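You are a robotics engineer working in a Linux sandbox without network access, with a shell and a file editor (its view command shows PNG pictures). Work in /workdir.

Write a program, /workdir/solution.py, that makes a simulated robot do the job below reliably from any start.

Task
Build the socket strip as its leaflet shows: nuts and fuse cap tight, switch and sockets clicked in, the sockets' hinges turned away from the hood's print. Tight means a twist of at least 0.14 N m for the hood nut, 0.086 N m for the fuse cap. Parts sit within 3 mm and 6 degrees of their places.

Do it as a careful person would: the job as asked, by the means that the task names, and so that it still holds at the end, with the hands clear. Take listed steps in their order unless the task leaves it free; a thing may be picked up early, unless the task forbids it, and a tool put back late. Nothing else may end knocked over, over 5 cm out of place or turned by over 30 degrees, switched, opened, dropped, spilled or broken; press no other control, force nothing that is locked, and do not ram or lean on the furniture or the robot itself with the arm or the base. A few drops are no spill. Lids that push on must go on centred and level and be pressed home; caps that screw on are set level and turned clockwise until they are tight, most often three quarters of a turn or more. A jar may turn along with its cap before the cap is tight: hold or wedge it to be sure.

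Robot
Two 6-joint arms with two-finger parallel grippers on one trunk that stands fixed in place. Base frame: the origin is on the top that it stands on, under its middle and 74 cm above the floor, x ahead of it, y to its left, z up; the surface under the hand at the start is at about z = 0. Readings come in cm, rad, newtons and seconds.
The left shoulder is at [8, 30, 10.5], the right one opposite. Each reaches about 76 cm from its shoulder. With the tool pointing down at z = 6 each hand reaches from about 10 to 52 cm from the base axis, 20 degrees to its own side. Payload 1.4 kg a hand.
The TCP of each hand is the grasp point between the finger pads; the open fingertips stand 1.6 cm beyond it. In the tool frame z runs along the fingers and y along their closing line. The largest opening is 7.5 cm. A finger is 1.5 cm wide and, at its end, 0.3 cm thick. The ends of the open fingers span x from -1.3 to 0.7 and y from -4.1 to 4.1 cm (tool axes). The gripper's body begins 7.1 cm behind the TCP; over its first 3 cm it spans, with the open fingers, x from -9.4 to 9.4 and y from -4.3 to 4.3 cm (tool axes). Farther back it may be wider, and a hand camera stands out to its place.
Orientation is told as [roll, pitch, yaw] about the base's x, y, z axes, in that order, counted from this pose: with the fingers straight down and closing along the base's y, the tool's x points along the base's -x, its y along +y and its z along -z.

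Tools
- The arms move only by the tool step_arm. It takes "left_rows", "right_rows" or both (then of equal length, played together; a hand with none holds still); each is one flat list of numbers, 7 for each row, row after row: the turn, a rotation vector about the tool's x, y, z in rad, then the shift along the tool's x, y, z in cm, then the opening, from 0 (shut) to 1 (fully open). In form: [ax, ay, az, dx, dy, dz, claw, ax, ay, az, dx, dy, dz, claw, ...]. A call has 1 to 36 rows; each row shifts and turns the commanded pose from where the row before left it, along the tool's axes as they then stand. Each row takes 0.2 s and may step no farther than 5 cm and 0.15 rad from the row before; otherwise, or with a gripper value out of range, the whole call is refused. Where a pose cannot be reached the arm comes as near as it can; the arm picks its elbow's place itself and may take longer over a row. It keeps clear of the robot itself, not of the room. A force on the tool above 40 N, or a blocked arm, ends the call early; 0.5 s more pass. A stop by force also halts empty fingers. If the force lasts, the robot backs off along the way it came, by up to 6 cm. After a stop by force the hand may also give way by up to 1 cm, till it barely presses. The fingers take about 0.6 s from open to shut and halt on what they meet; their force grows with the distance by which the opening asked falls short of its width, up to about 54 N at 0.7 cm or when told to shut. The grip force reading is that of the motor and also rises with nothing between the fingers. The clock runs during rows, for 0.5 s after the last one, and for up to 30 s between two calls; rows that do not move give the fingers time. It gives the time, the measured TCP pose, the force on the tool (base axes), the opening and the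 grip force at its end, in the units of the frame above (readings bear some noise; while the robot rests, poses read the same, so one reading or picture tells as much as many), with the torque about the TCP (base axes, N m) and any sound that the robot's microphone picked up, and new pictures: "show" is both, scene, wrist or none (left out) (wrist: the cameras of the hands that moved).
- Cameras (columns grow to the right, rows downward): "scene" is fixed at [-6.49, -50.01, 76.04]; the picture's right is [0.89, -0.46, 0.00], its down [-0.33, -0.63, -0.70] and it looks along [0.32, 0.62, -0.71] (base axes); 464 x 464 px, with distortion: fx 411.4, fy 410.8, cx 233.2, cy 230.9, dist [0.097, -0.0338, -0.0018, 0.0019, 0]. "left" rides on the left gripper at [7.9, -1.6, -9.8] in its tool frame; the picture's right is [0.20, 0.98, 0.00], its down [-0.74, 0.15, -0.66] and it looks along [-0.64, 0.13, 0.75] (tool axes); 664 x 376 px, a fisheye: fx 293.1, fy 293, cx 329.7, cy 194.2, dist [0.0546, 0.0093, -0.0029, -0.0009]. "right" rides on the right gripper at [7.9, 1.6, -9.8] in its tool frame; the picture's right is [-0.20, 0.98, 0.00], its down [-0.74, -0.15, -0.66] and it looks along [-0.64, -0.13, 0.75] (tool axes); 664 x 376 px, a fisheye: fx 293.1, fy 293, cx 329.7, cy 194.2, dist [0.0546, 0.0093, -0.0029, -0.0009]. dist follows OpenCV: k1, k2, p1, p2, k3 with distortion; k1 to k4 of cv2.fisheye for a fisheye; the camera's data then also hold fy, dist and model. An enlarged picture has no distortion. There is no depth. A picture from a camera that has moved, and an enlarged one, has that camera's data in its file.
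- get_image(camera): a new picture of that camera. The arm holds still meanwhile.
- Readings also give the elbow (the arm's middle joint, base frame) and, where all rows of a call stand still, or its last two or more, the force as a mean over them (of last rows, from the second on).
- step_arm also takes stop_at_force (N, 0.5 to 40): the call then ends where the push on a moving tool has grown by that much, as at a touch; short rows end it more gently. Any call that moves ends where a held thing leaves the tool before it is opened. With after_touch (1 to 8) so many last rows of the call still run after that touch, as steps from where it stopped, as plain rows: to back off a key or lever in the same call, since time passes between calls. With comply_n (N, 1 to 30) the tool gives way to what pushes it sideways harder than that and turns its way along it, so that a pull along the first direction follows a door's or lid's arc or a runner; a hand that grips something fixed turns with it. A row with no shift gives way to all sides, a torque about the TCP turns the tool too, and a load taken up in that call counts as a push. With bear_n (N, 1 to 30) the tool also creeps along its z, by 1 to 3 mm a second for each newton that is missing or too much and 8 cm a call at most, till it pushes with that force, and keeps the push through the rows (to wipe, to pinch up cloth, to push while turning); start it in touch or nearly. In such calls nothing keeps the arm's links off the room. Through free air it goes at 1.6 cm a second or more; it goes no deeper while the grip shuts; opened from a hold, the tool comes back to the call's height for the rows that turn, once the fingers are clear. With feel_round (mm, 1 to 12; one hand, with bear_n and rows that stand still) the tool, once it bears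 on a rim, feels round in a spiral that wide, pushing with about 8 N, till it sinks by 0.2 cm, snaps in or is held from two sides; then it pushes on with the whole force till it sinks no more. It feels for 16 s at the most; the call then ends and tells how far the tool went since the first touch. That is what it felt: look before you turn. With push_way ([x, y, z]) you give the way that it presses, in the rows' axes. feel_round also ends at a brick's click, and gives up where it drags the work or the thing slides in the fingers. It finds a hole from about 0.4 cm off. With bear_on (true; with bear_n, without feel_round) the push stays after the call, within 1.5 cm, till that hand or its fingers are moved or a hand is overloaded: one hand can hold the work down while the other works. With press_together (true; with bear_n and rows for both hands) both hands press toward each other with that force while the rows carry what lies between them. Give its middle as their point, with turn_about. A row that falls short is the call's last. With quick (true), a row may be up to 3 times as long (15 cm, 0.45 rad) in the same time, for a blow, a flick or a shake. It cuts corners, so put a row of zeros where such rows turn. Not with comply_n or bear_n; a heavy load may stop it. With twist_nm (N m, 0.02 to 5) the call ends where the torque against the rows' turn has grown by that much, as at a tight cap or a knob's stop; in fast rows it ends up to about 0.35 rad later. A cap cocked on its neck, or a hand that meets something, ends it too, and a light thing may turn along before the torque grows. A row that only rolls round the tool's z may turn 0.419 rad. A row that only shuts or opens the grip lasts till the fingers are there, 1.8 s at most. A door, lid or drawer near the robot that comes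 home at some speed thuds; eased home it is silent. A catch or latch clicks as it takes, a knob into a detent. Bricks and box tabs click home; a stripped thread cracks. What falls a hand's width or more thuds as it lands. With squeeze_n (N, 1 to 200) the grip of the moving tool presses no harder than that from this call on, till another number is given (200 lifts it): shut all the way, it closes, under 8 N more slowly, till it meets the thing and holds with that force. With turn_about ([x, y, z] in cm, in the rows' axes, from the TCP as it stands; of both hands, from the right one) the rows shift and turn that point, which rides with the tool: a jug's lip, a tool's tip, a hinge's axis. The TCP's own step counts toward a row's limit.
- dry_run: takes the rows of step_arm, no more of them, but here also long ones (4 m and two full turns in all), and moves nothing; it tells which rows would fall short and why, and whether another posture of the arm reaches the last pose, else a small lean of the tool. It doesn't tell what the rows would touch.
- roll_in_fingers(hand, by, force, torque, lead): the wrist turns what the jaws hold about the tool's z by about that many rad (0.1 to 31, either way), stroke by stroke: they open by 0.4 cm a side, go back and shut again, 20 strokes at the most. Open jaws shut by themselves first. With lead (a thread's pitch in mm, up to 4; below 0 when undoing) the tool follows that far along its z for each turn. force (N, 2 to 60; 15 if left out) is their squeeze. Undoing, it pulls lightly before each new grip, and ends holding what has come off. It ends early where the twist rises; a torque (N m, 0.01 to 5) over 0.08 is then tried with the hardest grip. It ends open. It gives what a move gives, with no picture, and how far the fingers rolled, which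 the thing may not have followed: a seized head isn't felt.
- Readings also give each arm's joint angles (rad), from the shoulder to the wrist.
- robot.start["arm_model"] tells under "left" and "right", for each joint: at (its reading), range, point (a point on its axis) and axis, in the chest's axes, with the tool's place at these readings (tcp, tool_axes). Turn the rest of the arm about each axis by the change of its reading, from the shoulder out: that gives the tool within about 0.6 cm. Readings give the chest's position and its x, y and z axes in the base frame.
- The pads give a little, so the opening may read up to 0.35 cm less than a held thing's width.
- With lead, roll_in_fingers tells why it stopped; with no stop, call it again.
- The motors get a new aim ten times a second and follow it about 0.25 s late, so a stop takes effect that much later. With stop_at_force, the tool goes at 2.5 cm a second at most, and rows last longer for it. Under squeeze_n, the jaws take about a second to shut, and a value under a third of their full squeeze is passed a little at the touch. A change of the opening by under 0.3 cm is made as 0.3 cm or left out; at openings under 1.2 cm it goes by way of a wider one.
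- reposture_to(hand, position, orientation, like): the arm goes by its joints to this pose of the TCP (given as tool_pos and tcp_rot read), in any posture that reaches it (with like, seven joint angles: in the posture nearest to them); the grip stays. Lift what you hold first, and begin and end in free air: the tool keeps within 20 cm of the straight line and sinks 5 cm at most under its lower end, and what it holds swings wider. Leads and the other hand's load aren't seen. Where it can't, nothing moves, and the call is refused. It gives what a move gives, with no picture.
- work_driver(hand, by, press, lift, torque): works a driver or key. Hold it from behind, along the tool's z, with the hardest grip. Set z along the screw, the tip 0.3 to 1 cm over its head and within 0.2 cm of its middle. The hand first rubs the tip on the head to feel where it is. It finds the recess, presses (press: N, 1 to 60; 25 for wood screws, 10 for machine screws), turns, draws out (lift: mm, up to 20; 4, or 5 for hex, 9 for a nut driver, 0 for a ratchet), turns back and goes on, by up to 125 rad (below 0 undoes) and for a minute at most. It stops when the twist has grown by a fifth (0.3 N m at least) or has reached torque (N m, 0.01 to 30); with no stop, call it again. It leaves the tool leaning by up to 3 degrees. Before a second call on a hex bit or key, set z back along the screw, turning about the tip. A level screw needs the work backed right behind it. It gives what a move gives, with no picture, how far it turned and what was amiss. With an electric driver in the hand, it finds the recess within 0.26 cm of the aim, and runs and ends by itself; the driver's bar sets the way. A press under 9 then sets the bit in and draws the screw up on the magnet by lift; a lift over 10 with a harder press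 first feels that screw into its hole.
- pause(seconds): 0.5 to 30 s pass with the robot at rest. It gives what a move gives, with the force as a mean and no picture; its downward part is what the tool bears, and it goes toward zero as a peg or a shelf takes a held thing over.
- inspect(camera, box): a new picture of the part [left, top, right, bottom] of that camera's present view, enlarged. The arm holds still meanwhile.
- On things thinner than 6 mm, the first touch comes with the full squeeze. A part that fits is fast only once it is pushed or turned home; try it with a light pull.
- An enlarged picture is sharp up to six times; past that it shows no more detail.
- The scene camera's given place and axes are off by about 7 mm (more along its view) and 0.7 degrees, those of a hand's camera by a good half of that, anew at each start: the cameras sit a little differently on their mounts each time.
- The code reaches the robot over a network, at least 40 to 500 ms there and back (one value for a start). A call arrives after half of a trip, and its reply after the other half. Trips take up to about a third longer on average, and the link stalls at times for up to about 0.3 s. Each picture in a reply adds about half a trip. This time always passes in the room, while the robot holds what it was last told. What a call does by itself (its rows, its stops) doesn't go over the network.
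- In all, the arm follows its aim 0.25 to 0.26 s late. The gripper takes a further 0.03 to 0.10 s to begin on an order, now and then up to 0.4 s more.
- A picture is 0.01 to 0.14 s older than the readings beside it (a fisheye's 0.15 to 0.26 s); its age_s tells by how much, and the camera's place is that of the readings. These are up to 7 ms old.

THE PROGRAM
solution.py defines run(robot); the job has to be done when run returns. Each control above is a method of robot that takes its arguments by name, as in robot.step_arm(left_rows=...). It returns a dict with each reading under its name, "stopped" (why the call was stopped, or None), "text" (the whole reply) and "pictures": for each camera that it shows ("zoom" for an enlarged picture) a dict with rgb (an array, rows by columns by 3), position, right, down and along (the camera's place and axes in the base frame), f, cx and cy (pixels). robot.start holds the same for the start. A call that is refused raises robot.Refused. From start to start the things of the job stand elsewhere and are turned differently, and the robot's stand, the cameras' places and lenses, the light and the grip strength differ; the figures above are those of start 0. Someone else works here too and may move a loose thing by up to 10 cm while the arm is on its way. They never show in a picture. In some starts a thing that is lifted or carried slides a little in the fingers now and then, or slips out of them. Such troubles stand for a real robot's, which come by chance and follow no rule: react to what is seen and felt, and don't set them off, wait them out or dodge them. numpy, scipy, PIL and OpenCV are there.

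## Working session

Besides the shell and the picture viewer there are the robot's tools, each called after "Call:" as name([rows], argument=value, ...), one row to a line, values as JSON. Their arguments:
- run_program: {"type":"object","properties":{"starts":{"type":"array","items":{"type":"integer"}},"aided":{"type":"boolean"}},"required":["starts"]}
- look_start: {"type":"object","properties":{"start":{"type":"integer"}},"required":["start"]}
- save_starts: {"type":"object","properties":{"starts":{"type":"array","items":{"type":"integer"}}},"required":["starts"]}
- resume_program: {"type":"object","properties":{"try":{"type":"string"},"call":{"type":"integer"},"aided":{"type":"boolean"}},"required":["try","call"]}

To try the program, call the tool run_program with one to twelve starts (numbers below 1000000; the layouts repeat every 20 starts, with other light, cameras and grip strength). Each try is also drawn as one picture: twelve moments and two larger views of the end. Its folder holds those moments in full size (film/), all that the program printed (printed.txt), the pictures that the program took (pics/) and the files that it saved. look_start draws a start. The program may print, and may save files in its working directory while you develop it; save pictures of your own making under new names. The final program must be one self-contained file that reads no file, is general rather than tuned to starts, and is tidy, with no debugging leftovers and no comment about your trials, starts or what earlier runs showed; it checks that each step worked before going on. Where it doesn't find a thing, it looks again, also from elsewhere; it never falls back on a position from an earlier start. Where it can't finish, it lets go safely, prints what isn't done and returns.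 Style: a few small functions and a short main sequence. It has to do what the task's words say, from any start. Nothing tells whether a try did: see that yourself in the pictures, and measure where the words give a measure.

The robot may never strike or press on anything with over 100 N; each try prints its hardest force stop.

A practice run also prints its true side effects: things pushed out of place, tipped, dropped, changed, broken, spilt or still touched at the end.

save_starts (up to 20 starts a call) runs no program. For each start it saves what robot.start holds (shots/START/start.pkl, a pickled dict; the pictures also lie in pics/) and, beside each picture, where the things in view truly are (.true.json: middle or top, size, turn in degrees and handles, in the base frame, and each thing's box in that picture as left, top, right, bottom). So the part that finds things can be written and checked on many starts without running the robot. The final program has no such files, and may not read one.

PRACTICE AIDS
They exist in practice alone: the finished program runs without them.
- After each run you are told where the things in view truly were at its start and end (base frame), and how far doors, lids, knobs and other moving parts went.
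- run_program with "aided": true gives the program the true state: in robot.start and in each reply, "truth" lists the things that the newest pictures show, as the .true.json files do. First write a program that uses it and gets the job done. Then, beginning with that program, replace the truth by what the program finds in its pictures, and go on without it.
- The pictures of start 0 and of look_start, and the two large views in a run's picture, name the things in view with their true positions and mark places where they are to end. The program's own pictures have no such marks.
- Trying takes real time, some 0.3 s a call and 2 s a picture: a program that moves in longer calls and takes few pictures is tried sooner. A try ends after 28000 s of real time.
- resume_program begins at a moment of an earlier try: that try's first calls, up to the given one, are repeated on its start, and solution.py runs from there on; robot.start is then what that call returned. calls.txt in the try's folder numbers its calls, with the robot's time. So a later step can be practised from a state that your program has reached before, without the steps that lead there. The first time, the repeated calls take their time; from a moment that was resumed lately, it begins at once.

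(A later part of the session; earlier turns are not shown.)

View /tmp/a.png

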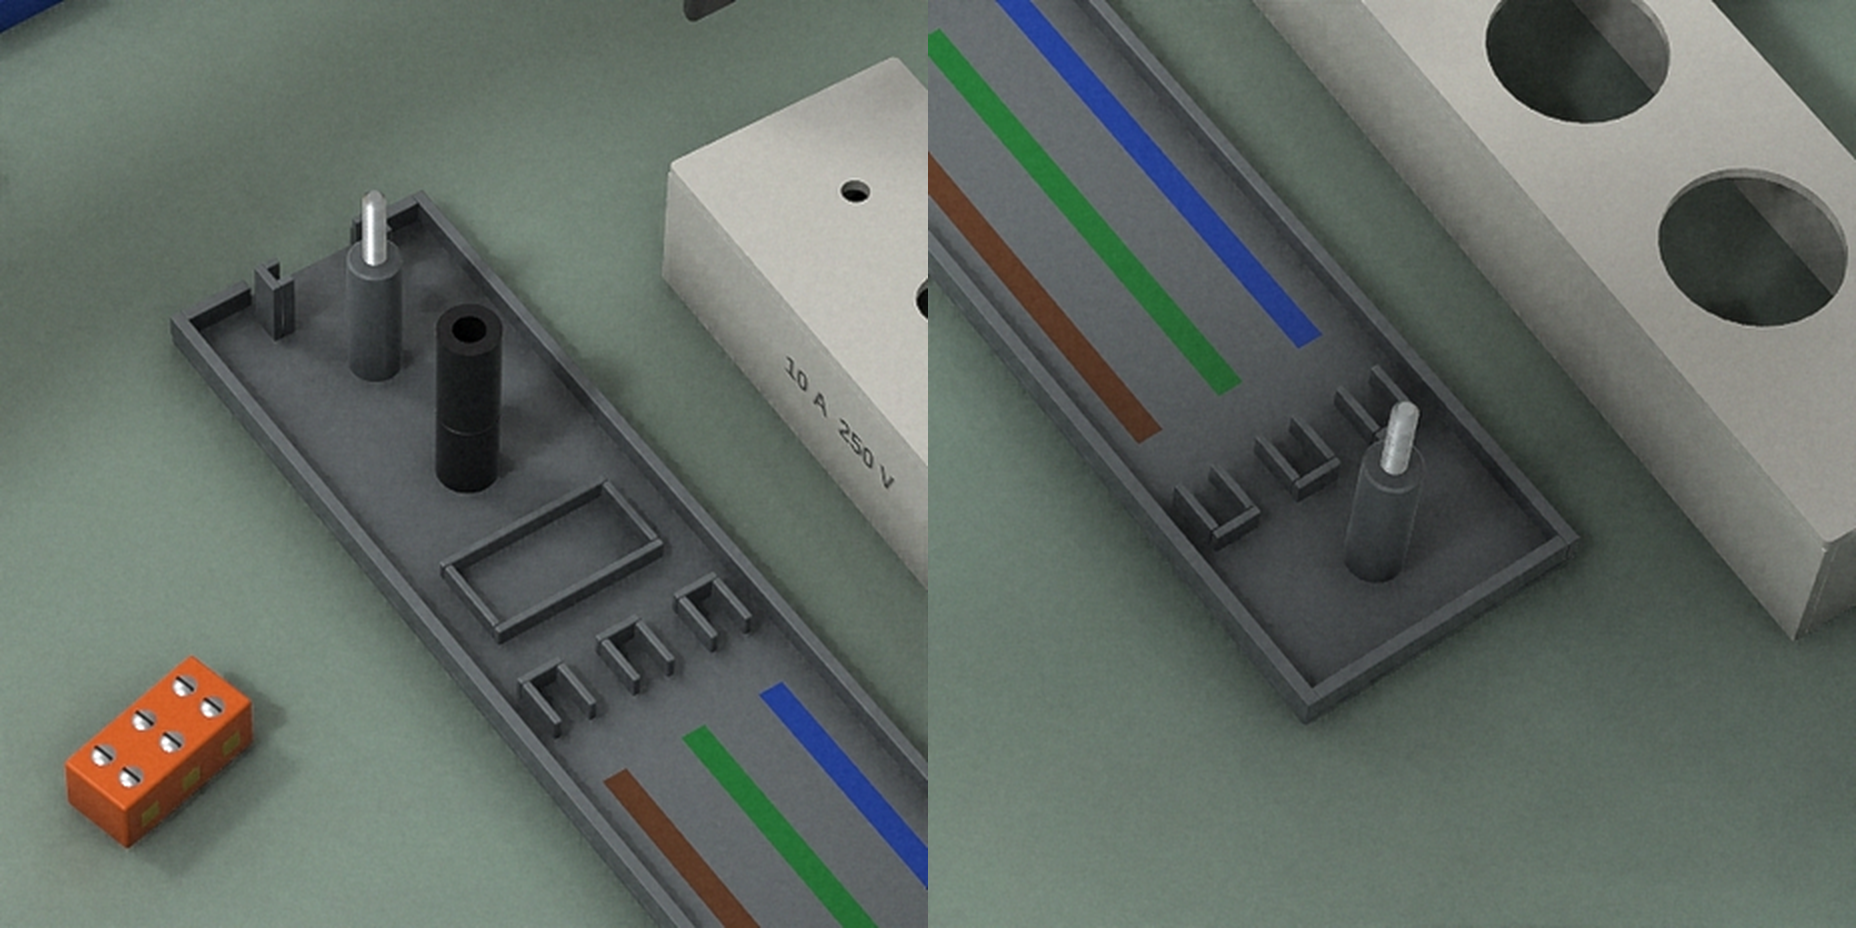

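View /tmp/b.png

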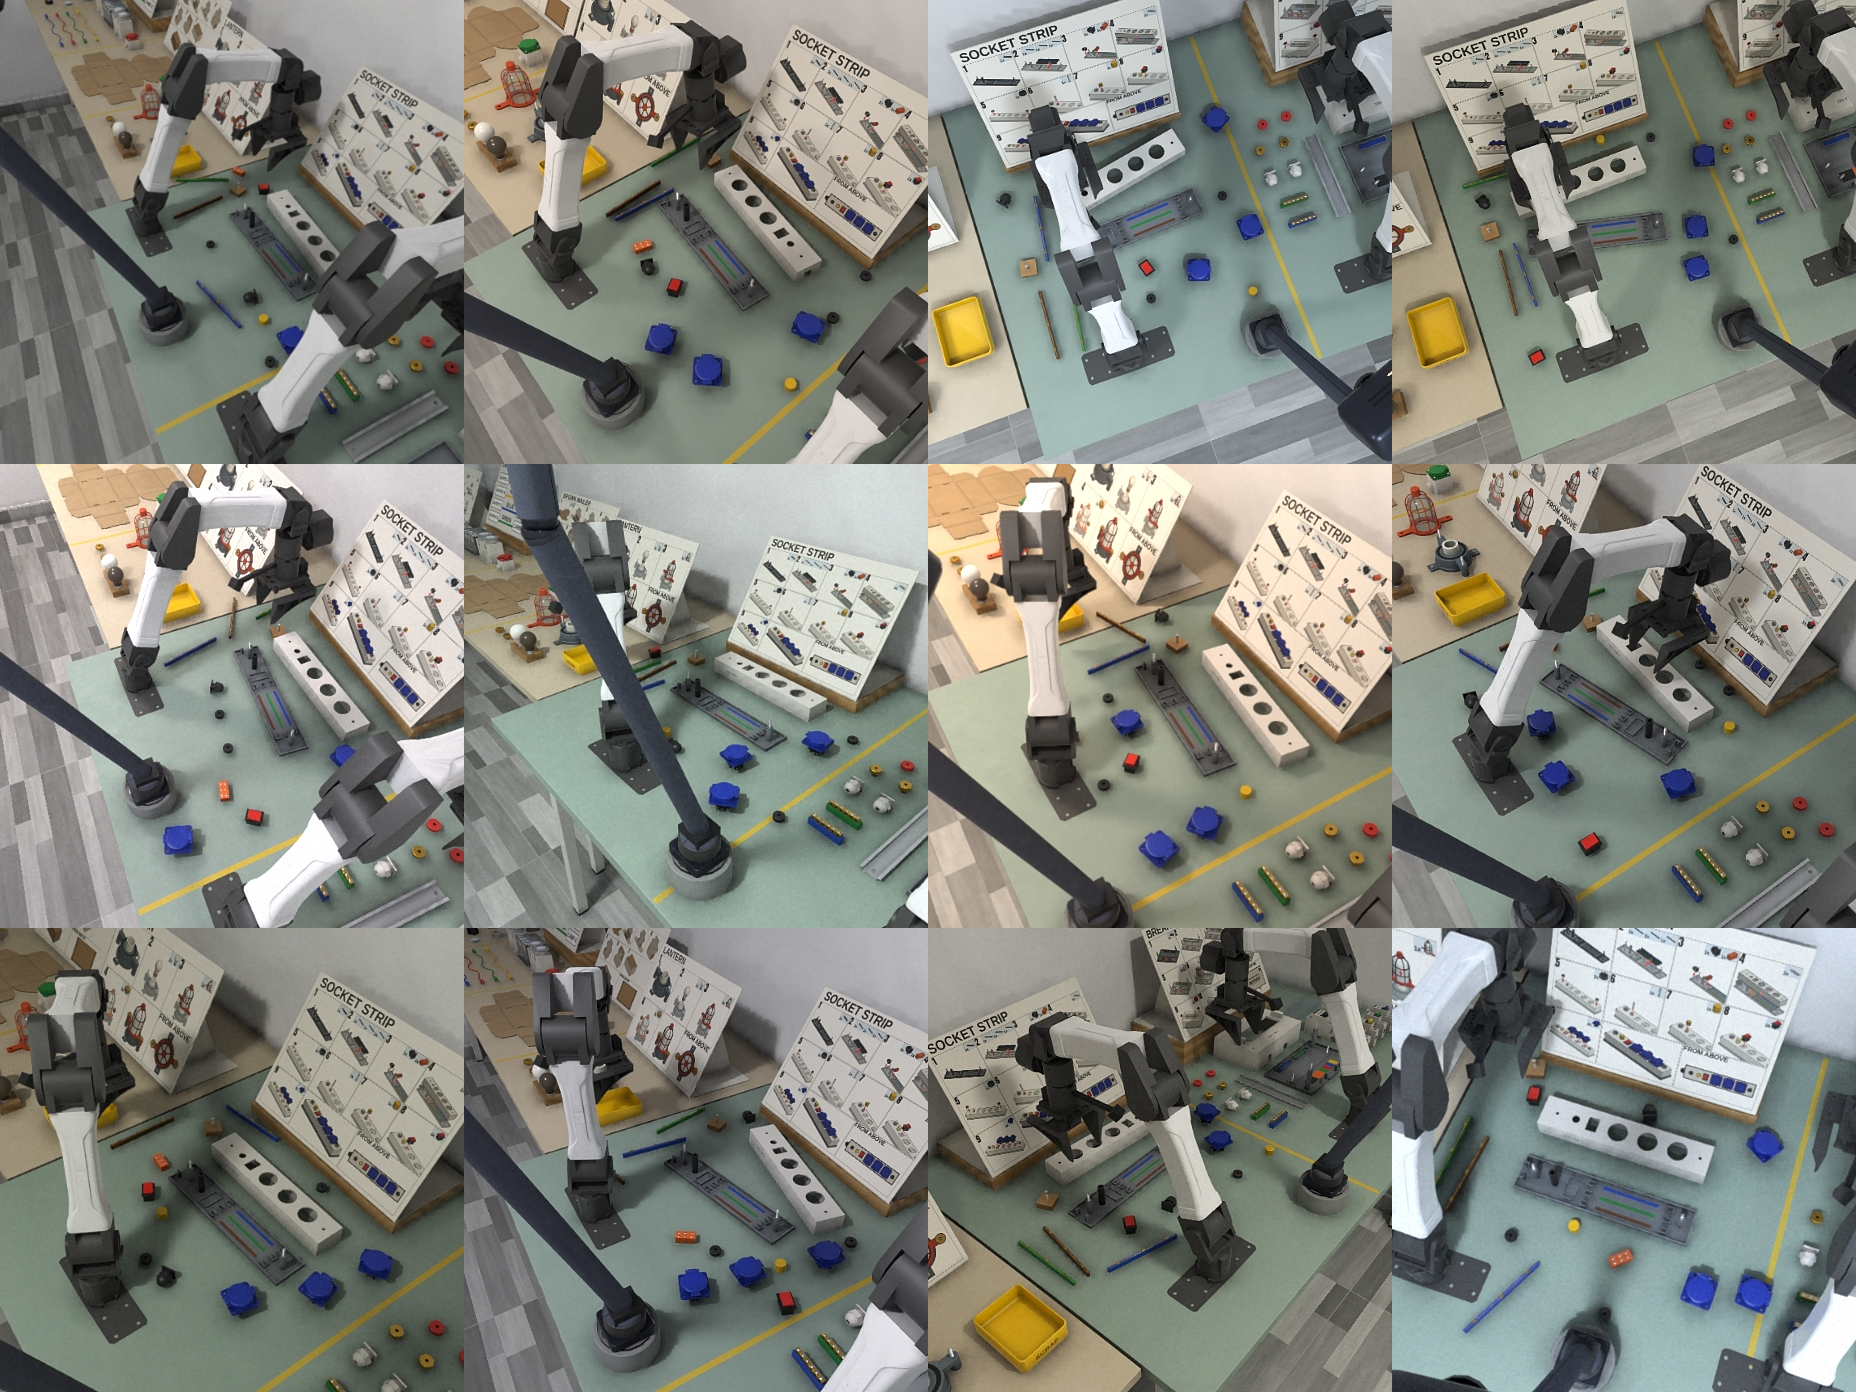

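```bash
cd /workdir; python3 - <<'E'
import json,collections
sz=collections.defaultdict(set)
for s in range(20):
    for c in ('scene','left','right'):
        for t in json.load(open(f'/workdir/shots/{s}/pics/000_{c}.true.json'))['things']:
            sz[t['name']].add((tuple(t['size']),tuple(t['foot_top_z']),t['tilt'],tuple(k for k in t if k not in('name','centre','size','yaw','tilt','foot_top_z','box'))))
for k,v in sz.items(): print(k,v)
E
mkdir -p dev; cat > dev/lib0.py <<'E'
import numpy as np, pickle, time
from scipy.spatial.transform import Rotation as Rot
R0=np.diag([-1.,1,-1])
def pose(p,R):
    T=np.eye(4);T[:3,:3]=R;T[:3,3]=p;return T
def rpy(r): return Rot.from_euler('xyz',r).as_matrix()@R0
def read(r,h): return pose(r[h+'_tool_pos'],rpy(r[h+'_tcp_rot']))
def rv(R): return Rot.from_matrix(R).as_rotvec()
def rm(v): return Rot.from_rotvec(v).as_matrix()
def rows_between(A,B,g,step=3.,turn=.14):
    w=rv(A[:3,:3].T@B[:3,:3]); d=B[:3,3]-A[:3,3]
    n=max(1,int(np.ceil(max(np.linalg.norm(d)/step,np.linalg.norm(w)/turn))))
    out=[];R=A[:3,:3]
    for i in range(n):
        out.append(list(w/n)+list(R.T@d/n)+[g]); R=R@rm(w/n)
    return out
class Arm:
    def __init__(s,robot,h):
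        s.robot=robot;s.h=h;s.r=robot.start;s.cmd=read(s.r,h);s.g=1.
    def rows(s,rows,**k):
        for i in range(0,len(rows),36):
            s.r=s.robot.step_arm(**{s.h+'_rows':[float(x) for r in rows[i:i+36] for x in r]},**k)
        for r in rows: s.cmd=s.cmd@pose(r[3:6],rm(r[:3]))
        return s.r
    def go(s,T,step=3.,**k): return s.rows(rows_between(s.cmd,T,s.g,step),**k)
    @property
    def T(s): return read(s.r,s.h)
    def show(s,tag=''):
        T=s.T;print(tag,'t',s.r['t'],'pos',T[:3,3],'err mm',np.round((T[:3,3]-s.cmd[:3,3])*10,1),'rot mrad',np.round(rv(T[:3,:3]@s.cmd[:3,:3].T)*1000),'F',s.r[s.h+'_ft_force'],'q',s.r[s.h+'_joint angles'],s.r['stopped'] or '')
E
cat > solution.py <<'E'
import sys; sys.path.insert(0,'/workdir/dev')
from lib0 import *
def run(robot):
    a=Arm(robot,'left'); a.show('start')
    t=time.time()
    for i in range(3):
        a.rows([[0]*6+[1]]); a.show('zero')
    print(a.r['text'])
    T=pose([33,15,12],rpy([0,0,0])); a.go(T); a.show('go')
    a.rows([[0]*6+[1]]); a.show('zero')
    for ax in range(3):
        for sg,n in ((1,8),(-1,10)):
            for i in range(n):
                T=a.cmd.copy(); T[ax,3]+=sg*.1; a.go(T); a.show(f'ax{ax} {sg}')
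    print(time.time()-t)
    r=robot.dry_run(left_rows=[0,0,0,-30,0,0,1]); print(r)
E
```

```text
strip base {((32.3, 6.7, 5.8), (0.0, 5.8), 0, ())}
brown bus bar {((15.6, 0.6, 1.4), (0.0, 1.4), 0, ())}
green bus bar {((15.6, 0.6, 1.4), (0.0, 1.4), 0, ())}
blue bus bar {((15.6, 0.6, 1.4), (0.0, 1.4), 0, ())}
terminal block {((1.8, 3.8, 1.5), (0.0, 1.5), 0, ())}
strip gland {((2.8, 2.9, 2.4), (0.0, 2.4), 0, ())}
strip hood {((31.6, 6.0, 3.8), (0.0, 3.8), 0, ())}
cartridge fuse {((0.6, 0.6, 3.2), (0.4, 3.6), 0, ())}
hood nut {((2.2, 2.1, 1.2), (0.0, 1.2), 0, ())}
snap-in socket {((5.0, 5.2, 3.7), (0.0, 3.7), 0, ())}
rocker switch {((2.5, 3.3, 2.7), (0.0, 2.7), 0, ())}
fuse cap {((2.0, 1.9, 1.6), (0.0, 1.6), 0, ())}
rail nut {((2.2, 2.1, 1.7), (0.0, 1.7), 0, ())}
cover nut {((2.4, 2.3, 1.3), (0.0, 1.3), 0, ())}
breaker box cover {((22.9, 13.9, 7.6), (0.0, 7.6), 0, ())}
```

Call:
run_program(starts=[1])

```text
start 1: the program ran to its end; ended at 58 s after 60 calls; force stops 0; side effects: none; picture: runs/004_start1/film.png
truly, at the start (base frame, cm): strip base middle [33.9, 15.4, 2.9], turned -88.0 degrees; brown bus bar middle [21.5, 36.0, 0.7], turned 18.0 degrees; green bus bar middle [49.4, 41.6, 0.7], turned 160.0 degrees; blue bus bar middle [29.7, 41.6, 0.7], turned -176.0 degrees; terminal block middle [24.0, 21.5, 0.8], turned 105.0 degrees; strip gland middle [21.6, 5.7, 1.2], turned 4.0 degrees; strip hood middle [43.3, 11.5, 1.9], turned -90.0 degrees; cartridge fuse middle [52.4, 21.5, 2.0], turned -77.0 degrees; hood nut middle [10.4, 2.7, 0.6], turned -179.0 degrees; hood nut middle [15.5, 17.1, 0.6], turned 116.0 degrees; snap-in socket middle [41.2, -11.9, 1.8], turned 130.0 degrees; snap-in socket middle [27.1, -16.4, 1.8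], turned -16.0 degrees; snap-in socket middle [50.6, 14.0, 1.8], turned 14.0 degrees; rocker switch middle [30.5, -9.0, 1.4], turned 12.0 degrees; fuse cap middle [51.7, -5.8, 0.8], turned -51.0 degrees; rail nut middle [40.3, -30.5, 0.9], turned -90.0 degrees
truly, at the end (base frame, cm): strip base middle [33.9, 15.4, 2.9], turned -88.0 degrees; brown bus bar middle [21.5, 36.0, 0.7], turned 18.0 degrees; green bus bar middle [49.4, 41.6, 0.7], turned 160.0 degrees; blue bus bar middle [29.7, 41.6, 0.7], turned -176.0 degrees; terminal block middle [24.0, 21.5, 0.8], turned 105.0 degrees; strip gland middle [21.6, 5.7, 1.2], turned 4.0 degrees; strip hood middle [43.3, 11.5, 1.9], turned -90.0 degrees; hood nut middle [10.4, 2.7, 0.6], turned -179.0 degrees; hood nut middle [15.5, 17.1, 0.6], turned 116.0 degrees; snap-in socket middle [41.2, -11.9, 1.8], turned 130.0 degrees; snap-in socket middle [27.1, -16.4, 1.8], turned -16.0 degrees; snap-in socket middle [50.6, 14.0, 1.8], turned 14.0 degrees; rocker switch middle [30.5, -9.0, 1.4], turned 12.0 degrees; fuse cap middle [51.7, -5.8, 0.8], turned -51.0 degrees; rail nut middle [40.3, -30.5, 0.9], turned -90.0 degrees; rail nut middle [40.3, -24.5, 0.9], turned -90.0 degrees
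mrad [-4. -2. -5.] F [-1.8, 0.6, -1.1] q [0.452, 0.284, 0.0, 1.506, 1.347, 1.567, 0.447] 
ax2 1 t 45.9 pos [32.71 14.83 12.35] err mm [-0.9  0.3 -2.5] rot mrad [-3.  2. -5.] F [-2.1, 1.4, -0.7] q [0.452, 0.284, 0.0, 1.506, 1.353, 1.567, 0.447] 
ax2 1 t 46.9 pos [32.74 14.81 12.54] err mm [-0.6  0.1 -1.6] rot mrad [-3.  0. -5.] F [-2.0, 2.3, -1.3] q [0.454, 0.284, 0.0, 1.497, 1.358, 1.567, 0.447] 
ax2 1 t 47.8 pos [32.7  14.85 12.59] err mm [-1.   0.5 -2.1] rot mrad [-3.  2. -5.] F [-2.8, 2.1, -2.1] q [0.454, 0.284, 0.0, 1.496, 1.361, 1.567, 0.449] 
ax2 -1 t 48.9 pos [32.71 14.84 12.59] err mm [-0.9  0.4 -1.1] rot mrad [-3.  0. -5.] F [-2.0, 1.6, -1.7] q [0.454, 0.284, 0.0, 1.496, 1.361, 1.567, 0.449] 
ax2 -1 t 49.8 pos [32.73 14.83 12.59] err mm [-0.7  0.3 -0.1] rot mrad [-3.  0. -5.] F [-2.0, 2.2, -1.3] q [0.454, 0.284, 0.0, 1.496, 1.36, 1.567, 0.449] 
ax2 -1 t 50.8 pos [32.74 14.82 12.58] err mm [-0.6  0.2  0.8] rot mrad [-3.  0. -5.] F [-1.3, 0.9, -0.6] q [0.454, 0.284, 0.0, 1.496, 1.36, 1.567, 0.449] 
ax2 -1 t 51.7 pos [32.75 14.81 12.57] err mm [-0.5  0.1  1.7] rot mrad [-3.  0. -5.] F [-0.8, 0.1, 0.5] q [0.454, 0.284, 0.0, 1.496, 1.36, 1.567, 0.449] 
ax2 -1 t 52.7 pos [32.78 14.75 12.58] err mm [-0.2 -0.5  2.8] rot mrad [-3. -2. -5.] F [0.9, 0.5, 1.8] q [0.454, 0.284, 0.0, 1.496, 1.358, 1.567, 0.449] 
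ax2 -1 t 53.7 pos [32.77 14.77 12.47] err mm [-0.3 -0.3  2.7] rot mrad [-3. -2. -5.] F [1.3, -0.1, 1.3] q [0.454, 0.284, 0.0, 1.501, 1.353, 1.567, 0.449] 
ax2 -1 t 54.6 pos [32.77 14.79 12.32] err mm [-0.3 -0.1  2.2] rot mrad [-3. -2. -5.] F [1.0, 0.0, 1.9] q [0.454, 0.284, 0.0, 1.506, 1.349, 1.567, 0.449] 
ax2 -1 t 55.6 pos [32.77 14.78 12.31] err mm [-0.3 -0.2  3.1] rot mrad [-3. -2. -5.] F [-2.0, 1.8, 0.3] q [0.454, 0.284, 0.0, 1.506, 1.349, 1.567, 0.449] 
ax2 -1 t 56.5 pos [32.76 14.78 12.19] err mm [-0.4 -0.2  2.9] rot mrad [-3. -2. -5.] F [1.6, 0.6, 1.2] q [0.454, 0.284, 0.0, 1.511, 1.342, 1.567, 0.449] 
ax2 -1 t 57.5 pos [32.68 14.81 11.96] err mm [-1.2  0.1  1.6] rot mrad [-2.  2. -5.] F [2.9, -1.1, 1.9] q [0.454, 0.284, 0.0, 1.522, 1.337, 1.567, 0.449] 
58.84685206413269
{'stopped': None, 'text': 'left hand would fall short: row 1 (row 1: joint 4 at its end (1 is at the shoulder); short by 20.0 cm and 0.0 rad; no clear posture reaches the last pose from here)', 'left hand would fall short': 'row 1 (row 1: joint 4 at its end (1 is at the shoulder); short by 20.0 cm and 0.0 rad; no clear posture reaches the last pose from here)', 'pictures': {}}
```

```bash
cd /workdir; cut -c1-170 runs/004_start1/printed.txt | head -64
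```

```text
start t 0.0 pos [39.71 29.53 12.1 ] err mm [0. 0. 0.] rot mrad [0. 0. 0.] F [-0.2, -0.5, 0.4] q [0.009, 0.433, 0.0, 1.312, 1.401, 1.562, 0.01] 
zero t 0.9 pos [39.72 29.5  12.1 ] err mm [ 0.1 -0.3  0. ] rot mrad [-0.  0. -2.] F [-0.7, -0.5, 0.1] q [0.01, 0.433, 0.0, 1.312, 1.401, 1.562, 0.01] 
zero t 1.9 pos [39.72 29.5  12.1 ] err mm [ 0.1 -0.3  0. ] rot mrad [-0.  0. -2.] F [-0.9, 0.4, 1.0] q [0.01, 0.433, 0.0, 1.312, 1.401, 1.562, 0.01] 
zero t 2.9 pos [39.72 29.5  12.1 ] err mm [ 0.1 -0.3  0. ] rot mrad [-0.  0. -2.] F [0.3, -0.6, 0.4] q [0.009, 0.433, 0.0, 1.312, 1.401, 1.562, 0.01] 
t: 2.9
left_tool_pos: [39.72, 29.5, 12.1]
left_tcp_rot: [-0.009, 0.005, 0.0]
left_ft_force: [0.3, -0.6, 0.4]
left_mean force: [-0.31, -0.39, 0.14]
left_ft_torque: [0.01, 0.01, -0.01]
left_gripper_width: 7.5
left_grip_force: 0.0
left_joint angles: [0.009, 0.433, 0.0, 1.312, 1.401, 1.562, 0.01]
left_elbow: [19.11, 29.91, 34.5]
right_tool_pos: [39.63, -29.48, 12.4]
right_tcp_rot: [0.009, 0.018, 0.0]
right_ft_force: [1.0, 0.7, -0.2]
right_mean force: [-0.49, 0.32, -0.01]
right_ft_torque: [0.01, 0.02, 0.0]
right_gripper_width: 7.5
right_grip_force: 0.1
right_joint angles: [0.01, 0.443, 0.0, 1.288, 1.428, 1.562, 0.009]
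right_elbow: [19.31, -29.89, 34.28]
left joints allow a turn about the tool's z of: [2.094, -2.094]
chest position: [0.01, 0.0, 10.51]
chest axes: [[1.0, 0.0, 0.0], [0.0, 1.0, 0.0], [0.0, 0.0, 1.0]]
go t 4.8 pos [32.87 15.25 11.88] err mm [-1.3  2.5 -1.2] rot mrad [ 2. 10. -5.] F [3.1, -0.9, 0.1] q [0.44, 0.293, 0.0, 1.515, 1.344, 1.567, 0.435] 
zero t 5.8 pos [32.86 15.22 11.87] err mm [-1.4  2.2 -1.3] rot mrad [ 2. 12. -5.] F [2.1, -0.8, 0.6] q [0.44, 0.293, 0.0, 1.515, 1.344, 1.567, 0.435] 
ax0 1 t 6.8 pos [32.88 15.2  11.85] err mm [-2.2  2.  -1.5] rot mrad [ 0. 10. -5.] F [-0.6, 0.8, -1.2] q [0.44, 0.293, 0.0, 1.515, 1.344, 1.567, 0.435] 
ax0 1 t 7.8 pos [32.88 15.2  11.86] err mm [-3.2  2.  -1.4] rot mrad [ 0. 10. -5.] F [0.0, 0.7, -0.7] q [0.44, 0.293, 0.0, 1.515, 1.344, 1.567, 0.435] 
ax0 1 t 8.7 pos [33.02 15.15 11.99] err mm [-2.8  1.5 -0.1] rot mrad [-2.  7. -5.] F [-4.0, 1.3, -2.0] q [0.44, 0.295, 0.0, 1.508, 1.344, 1.567, 0.435] 
ax0 1 t 9.7 pos [33.04 15.15 11.99] err mm [-3.6  1.5 -0.1] rot mrad [-2.  5. -5.] F [-2.3, 2.1, -1.9] q [0.44, 0.295, 0.0, 1.508, 1.344, 1.567, 0.435] 
ax0 1 t 10.7 pos [33.23 15.07 12.12] err mm [-2.7  0.7  1.2] rot mrad [-5.  0. -5.] F [-3.3, 1.7, -1.5] q [0.44, 0.297, 0.0, 1.499, 1.344, 1.567, 0.435] 
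ax0 1 t 11.6 pos [33.32 15.01 12.08] err mm [-2.8  0.1  0.8] rot mrad [-5.  0. -5.] F [-3.1, 0.4, -2.2] q [0.44, 0.3, 0.0, 1.494, 1.344, 1.567, 0.435] 
ax0 1 t 12.7 pos [33.48 15.02 12.07] err mm [-2.2  0.2  0.7] rot mrad [-5. -2. -4.] F [-3.9, 2.5, -0.9] q [0.438, 0.305, 0.0, 1.489, 1.344, 1.567, 0.435] 
ax0 1 t 13.6 pos [33.49 15.02 12.07] err mm [-3.1  0.2  0.7] rot mrad [-5. -2. -4.] F [-2.9, 1.4, -2.2] q [0.438, 0.305, 0.0, 1.489, 1.344, 1.567, 0.435] 
ax0 -1 t 14.6 pos [33.49 15.02 12.07] err mm [-2.1  0.2  0.7] rot mrad [-5. -2. -4.] F [-3.2, 1.3, -1.9] q [0.438, 0.305, 0.0, 1.489, 1.344, 1.567, 0.435] 
ax0 -1 t 15.5 pos [33.48 15.01 12.08] err mm [-1.2  0.1  0.8] rot mrad [-5. -2. -4.] F [-2.8, 0.5, -1.5] q [0.438, 0.305, 0.0, 1.489, 1.344, 1.567, 0.435] 
ax0 -1 t 16.4 pos [33.49 14.98 12.08] err mm [-0.1 -0.2  0.8] rot mrad [-5. -2. -4.] F [-0.5, 1.2, -0.8] q [0.44, 0.305, 0.0, 1.489, 1.344, 1.567, 0.435] 
ax0 -1 t 17.4 pos [33.49 14.92 12.06] err mm [ 0.9 -0.8  0.6] rot mrad [-5. -2. -5.] F [0.7, -0.1, 0.3] q [0.44, 0.305, 0.0, 1.489, 1.344, 1.567, 0.435] 
ax0 -1 t 18.4 pos [33.48 14.92 12.06] err mm [ 1.8 -0.8  0.6] rot mrad [-5. -2. -5.] F [0.4, 0.4, 0.4] q [0.44, 0.305, 0.0, 1.489, 1.344, 1.567, 0.435] 
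ax0 -1 t 19.3 pos [33.4  14.9  12.03] err mm [ 2.  -1.   0.3] rot mrad [-5. -2. -5.] F [1.9, 0.4, 0.8] q [0.442, 0.305, 0.0, 1.491, 1.344, 1.567, 0.436] 
ax0 -1 t 20.2 pos [33.22 14.97 11.84] err mm [ 1.2 -0.3 -1.6] rot mrad [-2.  7. -5.] F [4.6, -1.2, 1.5] q [0.442, 0.305, 0.0, 1.499, 1.342, 1.567, 0.438] 
ax0 -1 t 21.2 pos [33.01 15.01 11.77] err mm [ 0.1  0.1 -2.3] rot mrad [ 0. 11. -5.] F [2.3, -0.1, 1.1] q [0.443, 0.302, 0.0, 1.506, 1.342, 1.567, 0.44] 
ax0 -1 t 22.2 pos [32.94 15.   11.89] err mm [ 0.4  0.  -1.1] rot mrad [ 0.  9. -5.] F [5.0, -2.3, 2.8] q [0.445, 0.297, 0.0, 1.51, 1.344, 1.567, 0.44] 
ax0 -1 t 23.1 pos [32.96 15.   11.88] err mm [ 1.6  0.  -1.2] rot mrad [ 0.  9. -5.] F [3.2, -1.3, 1.5] q [0.445, 0.298, 0.0, 1.51, 1.342, 1.567, 0.44] 
ax1 1 t 24.0 pos [32.84 15.06 11.82] err mm [ 0.4 -0.4 -1.8] rot mrad [ 2. 11. -5.] F [3.6, -0.3, 1.2] q [0.445, 0.293, 0.0, 1.517, 1.342, 1.567, 0.44] 
ax1 1 t 25.0 pos [32.84 15.06 11.81] err mm [ 0.4 -1.4 -1.9] rot mrad [ 2. 11. -5.] F [3.6, -2.1, 1.8] q [0.445, 0.293, 0.0, 1.517, 1.342, 1.567, 0.44] 
ax1 1 t 26.0 pos [32.78 15.18 11.78] err mm [-0.2 -1.2 -2.2] rot mrad [ 2. 11. -3.] F [3.6, -2.1, 1.5] q [0.443, 0.291, 0.0, 1.522, 1.34, 1.567, 0.44] 
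ax1 1 t 26.9 pos [32.79 15.21 11.77] err mm [-0.1 -1.9 -2.3] rot mrad [ 2. 12. -2.] F [2.8, -1.1, 1.2] q [0.442, 0.291, 0.0, 1.522, 1.34, 1.567, 0.44] 
ax1 1 t 27.9 pos [32.8  15.23 11.82] err mm [-0.  -2.7 -1.8] rot mrad [ 2. 10. -2.] F [3.5, -1.0, 1.2] q [0.44, 0.29, 0.0, 1.522, 1.34, 1.567, 0.438] 
ax1 1 t 28.8 pos [32.77 15.3  11.77] err mm [-0.3 -3.  -2.3] rot mrad [ 2. 12. -2.] F [2.7, -1.3, 1.9] q [0.44, 0.29, 0.0, 1.525, 1.339, 1.567, 0.438] 
ax1 1 t 29.7 pos [32.77 15.34 11.81] err mm [-0.3 -3.6 -1.9] rot mrad [ 2. 10. -2.] F [3.1, -1.9, 0.9] q [0.438, 0.288, 0.0, 1.525, 1.339, 1.567, 0.438] 
ax1 1 t 30.7 pos [32.69 15.49 11.72] err mm [-1.1 -3.1 -2.8] rot mrad [ 2. 12. -0.] F [3.8, -2.2, 0.2] q [0.435, 0.283, 0.0, 1.534, 1.337, 1.567, 0.435] 
ax1 -1 t 31.6 pos [32.68 15.48 11.72] err mm [-1.2 -2.2 -2.8] rot mrad [ 2. 12. -0.] F [2.5, -1.4, 0.8] q [0.435, 0.283, 0.0, 1.534, 1.337, 1.567, 0.435] 
ax1 -1 t 32.5 pos [32.66 15.45 11.71] err mm [-1.4 -1.5 -2.9] rot mrad [ 2. 12. -2.] F [1.3, -0.5, -0.1] q [0.436, 0.283, 0.0, 1.534, 1.337, 1.567, 0.435] 
ax1 -1 t 33.5 pos [32.66 15.45 11.71] err mm [-1.4 -0.5 -2.9] rot mrad [ 2. 12. -2.] F [1.2, -0.7, 0.1] q [0.436, 0.283, 0.0, 1.534, 1.337, 1.567, 0.435] 
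ax1 -1 t 34.5 pos [32.62 15.38 11.72] err mm [-1.8 -0.2 -2.8] rot mrad [ 2. 12. -3.] F [0.7, -0.1, 0.4] q [0.44, 0.283, 0.0, 1.534, 1.337, 1.567, 0.435] 
ax1 -1 t 35.4 pos [32.61 15.36 11.72] err mm [-1.9  0.6 -2.8] rot mrad [ 2. 12. -5.] F [-1.4, 1.9, -1.9] q [0.44, 0.284, 0.0, 1.534, 1.337, 1.567, 0.436] 
ax1 -1 t 36.4 pos [32.61 15.35 11.73] err mm [-1.9  1.5 -2.7] rot mrad [ 2. 12. -5.] F [-0.4, 0.8, -2.0] q [0.44, 0.284, 0.0, 1.532, 1.337, 1.567, 0.436] 
ax1 -1 t 37.4 pos [32.59 15.27 11.74] err mm [-2.1  1.7 -2.6] rot mrad [ 2. 12. -5.] F [-0.5, 1.1, -1.2] q [0.443, 0.283, 0.0, 1.532, 1.337, 1.567, 0.438] 
ax1 -1 t 38.4 pos [32.57 15.2  11.74] err mm [-2.3  2.  -2.6] rot mrad [ 2. 12. -5.] F [0.3, 1.3, -0.9] q [0.445, 0.284, 0.0, 1.532, 1.337, 1.567, 0.44] 
ax1 -1 t 39.3 pos [32.58 15.07 11.78] err mm [-2.2  1.7 -2.2] rot mrad [ 0.  9. -5.] F [-2.9, 1.8, -2.6] q [0.449, 0.284, 0.0, 1.529, 1.337, 1.567, 0.443] 
ax1 -1 t 40.2 pos [32.6  14.95 11.83] err mm [-2.   1.5 -1.7] rot mrad [ 0.  7. -5.] F [-0.7, 1.3, -0.5] q [0.45, 0.284, 0.0, 1.527, 1.337, 1.567, 0.447] 
```

```bash
cd /workdir; cat >> dev/lib0.py <<'E'
import cv2
def cam_R(p): return np.array([p['right'],p['down'],p['along']]).T
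def project(p,P):
    X=(np.asarray(P,float).reshape(-1,3)-p['position'])@cam_R(p)
    K=np.array([[p['f'],0,p['cx']],[0,p.get('fy',p['f']),p['cy']],[0,0,1.]])
    if p.get('model')=='fisheye': return cv2.fisheye.projectPoints(X[None],np.zeros(3),np.zeros(3),K,np.array(p['dist'],float))[0][0]
    return cv2.projectPoints(X,np.zeros(3),np.zeros(3),K,np.array(p.get('dist',np.zeros(5)),float))[0][:,0]
E
cat > solution.py <<'E'
import sys; sys.path.insert(0,'/workdir/dev')
from lib0 import *
def run(robot):
    sc=robot.start['pictures']['scene']
    for t in robot.start['truth']:
        u,v=project(sc,t['centre'])[0]
        if 'rail' in t['name'] or 'cover' in t['name'] or t['name']=='strip base': continue
        if t['name']=='strip hood':
            for s in (-1,1):
                y=np.radians(t['yaw']);u,v=project(sc,np.array(t['centre'])+s*11*np.array([np.cos(y),np.sin(y),0]))[0]
                robot.inspect(camera='scene',box=[int(u)-39,int(v)-39,int(u)+39,int(v)+39])
            continue
        robot.inspect(camera='scene',box=[int(u)-39,int(v)-39,int(u)+39,int(v)+39]);print(t['name'])
E
```

```text
(no output)
```

Call:
run_program(starts=[2,9], aided=true)

```text
start 2: the program ran to its end; ended at 3 s after 15 calls; force stops 0; side effects: none; picture: runs/005_start2/film.png
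truly, at the start (base frame, cm): strip base middle [33.5, 14.6, 2.9], turned -96.0 degrees; brown bus bar middle [28.9, 36.3, 0.7], turned 4.0 degrees; green bus bar middle [46.1, 42.7, 0.7], turned -178.0 degrees; blue bus bar middle [29.8, 33.2, 0.7], turned -3.0 degrees; terminal block middle [22.3, 23.5, 0.8], turned 75.0 degrees; strip gland middle [19.9, 18.0, 1.2], turned -22.0 degrees; strip hood middle [46.6, 12.4, 1.9], turned 81.0 degrees; cartridge fuse middle [50.7, 34.8, 2.0], turned -88.0 degrees; hood nut middle [52.9, -10.6, 0.6], turned 116.0 degrees; hood nut middle [40.6, -12.9, 0.6], turned -101.0 degrees; snap-in socket middle [14.8, -6.8, 1.8], turned -42.0 degrees; snap-in socket middle [12.1, 3.0, 1.8], turned -52.0 degrees; snap-in socket middle [34.5, -11.7, 1.8], turned 22.0 degrees; rocker switch middle [21.1, 10.8, 1.4], turned 124.0 degrees; fuse cap middle [24.8, -17.0, 0.8], turned 140.0 degrees; rail nut middle [40.3, -30.5, 0.9], turned -90.0 degrees
truly, at the end (base frame, cm): strip base middle [33.5, 14.6, 2.9], turned -96.0 degrees; brown bus bar middle [28.9, 36.3, 0.7], turned 4.0 degrees; green bus bar middle [46.1, 42.7, 0.7], turned -178.0 degrees; blue bus bar middle [29.8, 33.2, 0.7], turned -3.0 degrees; terminal block middle [22.3, 23.5, 0.8], turned 75.0 degrees; strip gland middle [19.9, 18.0, 1.2], turned -22.0 degrees; strip hood middle [46.6, 12.4, 1.9], turned 81.0 degrees; cartridge fuse middle [50.7, 34.8, 2.0], turned -88.0 degrees; hood nut middle [52.9, -10.6, 0.6], turned 116.0 degrees; hood nut middle [40.6, -12.9, 0.6], turned -101.0 degrees; snap-in socket middle [14.8, -6.8, 1.8], turned -42.0 degrees; snap-in socket middle [12.1, 3.0, 1.8], turned -52.0 degrees; snap-in socket middle [34.5, -11.7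, 1.8], turned 22.0 degrees; rocker switch middle [21.1, 10.8, 1.4], turned 124.0 degrees; fuse cap middle [24.8, -17.0, 0.8], turned 140.0 degrees; rail nut middle [40.3, -30.5, 0.9], turned -90.0 degrees
brown bus bar
green bus bar
blue bus bar
terminal block
strip gland
cartridge fuse
hood nut
hood nut
snap-in socket
snap-in socket
snap-in socket
rocker switch
fuse cap

start 9: the program ran to its end; ended at 6 s after 15 calls; force stops 0; side effects: none; picture: runs/005_start9/film.png
truly, at the start (base frame, cm): strip base middle [33.6, 31.6, 2.9], turned -95.0 degrees; brown bus bar middle [35.7, 61.9, 0.7], turned 108.0 degrees; green bus bar middle [13.2, 49.1, 0.7], turned 81.0 degrees; blue bus bar middle [30.2, 52.0, 0.7], turned 4.0 degrees; terminal block middle [12.1, 37.2, 0.8], turned -1.0 degrees; strip gland middle [45.7, 59.7, 1.2], turned 39.0 degrees; strip hood middle [46.5, 26.1, 1.9], turned -97.0 degrees; cartridge fuse middle [43.6, 49.7, 2.0], turned -78.0 degrees; hood nut middle [22.6, 42.3, 0.6], turned -72.0 degrees; hood nut middle [12.0, 23.0, 0.6], turned 19.0 degrees; snap-in socket middle [13.6, 5.9, 1.8], turned -166.0 degrees; snap-in socket middle [22.6, 6.3, 1.8], turned -55.0 degrees; snap-in socket middle [22.0, 33.0, 1.8], turned 90.0 degrees; rocker switch middle [18.5, 24.5, 1.4], turned 132.0 degrees; fuse cap middle [33.0, 9.0, 0.8], turned -81.0 degrees; breaker box cover middle [45.2, -34.0, 3.8], turned -90.0 degrees
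truly, at the end (base frame, cm): strip base middle [33.6, 31.6, 2.9], turned -95.0 degrees; brown bus bar middle [35.7, 61.9, 0.7], turned 108.0 degrees; green bus bar middle [13.2, 49.1, 0.7], turned 81.0 degrees; blue bus bar middle [30.2, 52.0, 0.7], turned 4.0 degrees; terminal block middle [12.1, 37.2, 0.8], turned -1.0 degrees; strip gland middle [45.7, 59.7, 1.2], turned 39.0 degrees; strip hood middle [46.5, 26.1, 1.9], turned -97.0 degrees; cartridge fuse middle [43.6, 49.7, 2.0], turned -78.0 degrees; hood nut middle [22.6, 42.3, 0.6], turned -72.0 degrees; hood nut middle [12.0, 23.0, 0.6], turned 19.0 degrees; snap-in socket middle [13.6, 5.9, 1.8], turned -166.0 degrees; snap-in socket middle [22.6, 6.3, 1.8], turned -55.0 degrees; snap-in socket middle [22.0, 33.0, 1.8], turned 90.0 degrees; rocker switch middle [18.5, 24.5, 1.4], turned 132.0 degrees; fuse cap middle [33.0, 9.0, 0.8], turned -81.0 degrees; breaker box cover middle [45.2, -34.0, 3.8], turned -90.0 degrees
brown bus bar
green bus bar
blue bus bar
terminal block
strip gland
cartridge fuse
hood nut
hood nut
snap-in socket
snap-in socket
snap-in socket
rocker switch
fuse cap
```

```bash
cd /workdir; ls runs; cat > dev/mont.py <<'E'
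import sys,glob
from PIL import Image, ImageDraw
def mont(fs,cols,out='/tmp/a.png',scale=1,crop=None):
    ims=[Image.open(f).convert('RGB') if isinstance(f,str) else Image.fromarray(f) for f in fs]
    if crop: ims=[i.crop(crop) for i in ims]
    ims=[i.resize((int(i.width*scale),int(i.height*scale)),Image.LANCZOS) for i in ims]
    w=max(i.width for i in ims);h=max(i.height for i in ims)
    W=Image.new('RGB',(w*cols,h*((len(ims)+cols-1)//cols)))
    for k,i in enumerate(ims):
        if isinstance(fs[k],str): ImageDraw.Draw(i).text((2,2),fs[k].split('/')[-1][:-4],fill=(255,255,0))
        W.paste(i,((k%cols)*w,(k//cols)*h))
    W.save(out)
if __name__=='__main__':
    mont(sys.argv[3:],int(sys.argv[1]),scale=float(sys.argv[2]))
E
python3 - <<'E'
import sys,glob; sys.path.insert(0,'/workdir/dev')
from mont import mont
fs=sorted(glob.glob('/workdir/runs/00[56]*/pics/*zoom.png'))
mont(fs,6,crop=(112,112,352,352),scale=1.3)
E
```

```text
002_start1
003_start1
004_start1
005_start2
005_start9
```

View /tmp/a.png

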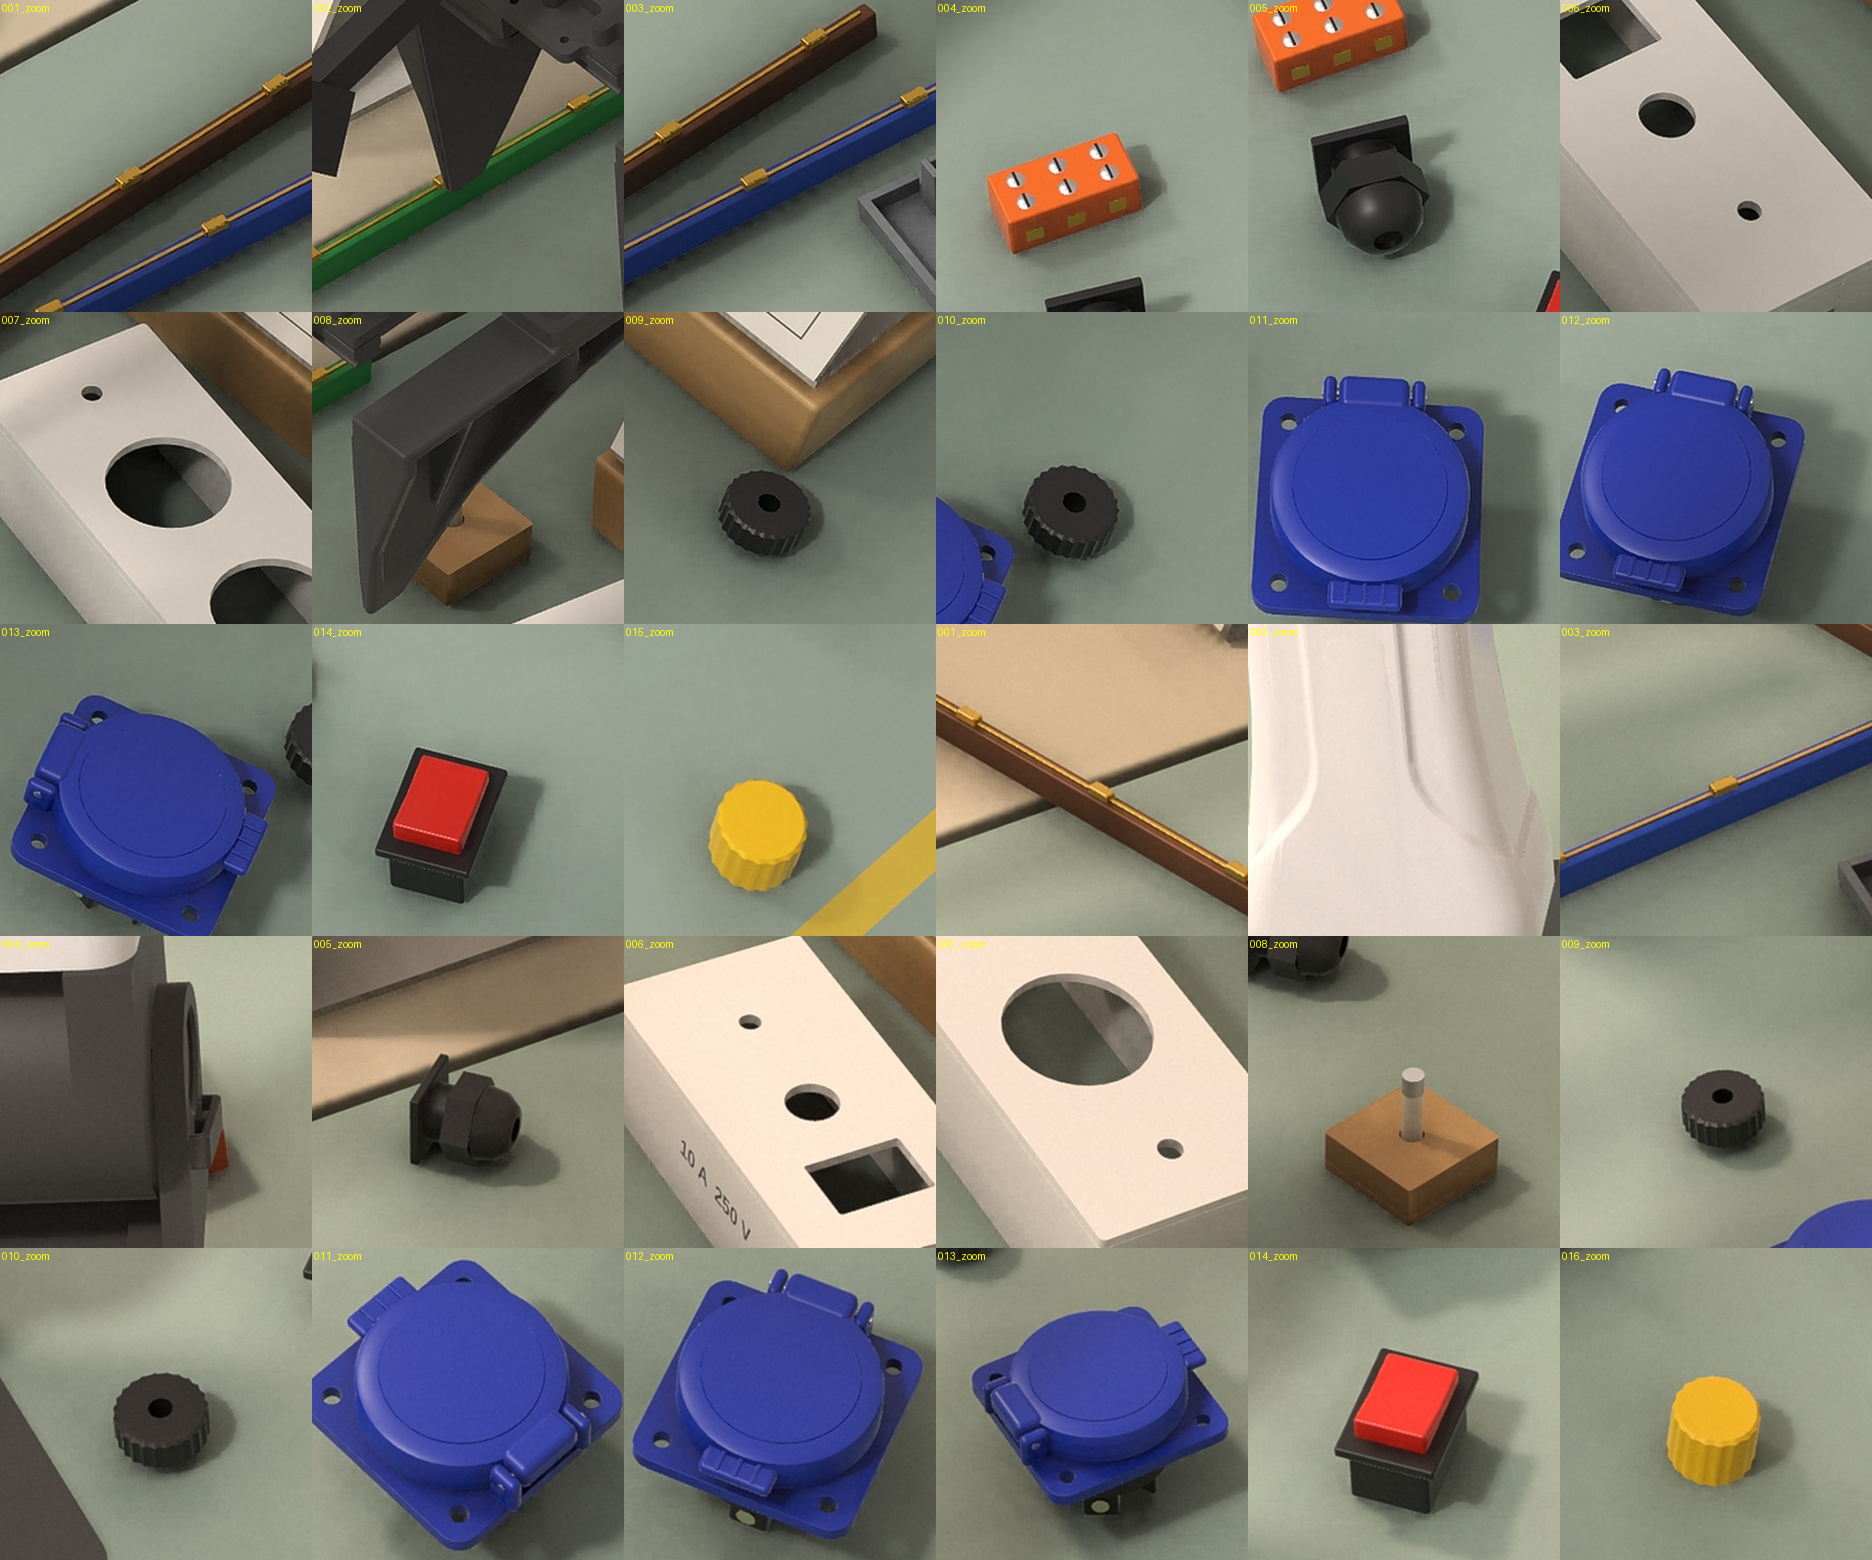

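```bash
cd /workdir; cat > solution.py <<'E'
import sys; sys.path.insert(0,'/workdir/dev')
from lib0 import *
def run(robot):
    a=Arm(robot,'left'); log=[]
    def snap(boxes):
        for b in boxes:
            r=robot.get_image(camera='left') if b is None else robot.inspect(camera='left',box=b)
            p=list(r['pictures'].values())[0]
            print(b,list(r.keys()),{k:(v.shape if k=='rgb' else v) for k,v in p.items()})
            log.append(dict(r=a.r,p=p,box=b,cmd=a.cmd.copy()))
    a.go(pose([34,24,11],rpy([0,0,0])))
    snap([None,[166,50,498,238],[220,90,440,214],[275,120,386,183],[0,0,332,188],[200,100,400,300],[100,0,564,263]])
    a.go(pose([34,20,9],rpy([0,0,-1.57])))
    snap([None,[166,50,498,238],[100,0,564,263]])
    a.g=0; a.go(pose([34,12,9],rpy([0,0,-1.57])));a.rows([[0]*7])
    snap([None,[166,50,498,238],[275,120,386,183]])
    pickle.dump(log,open('log.pkl','wb'))
E
```

```text
(no output)
```

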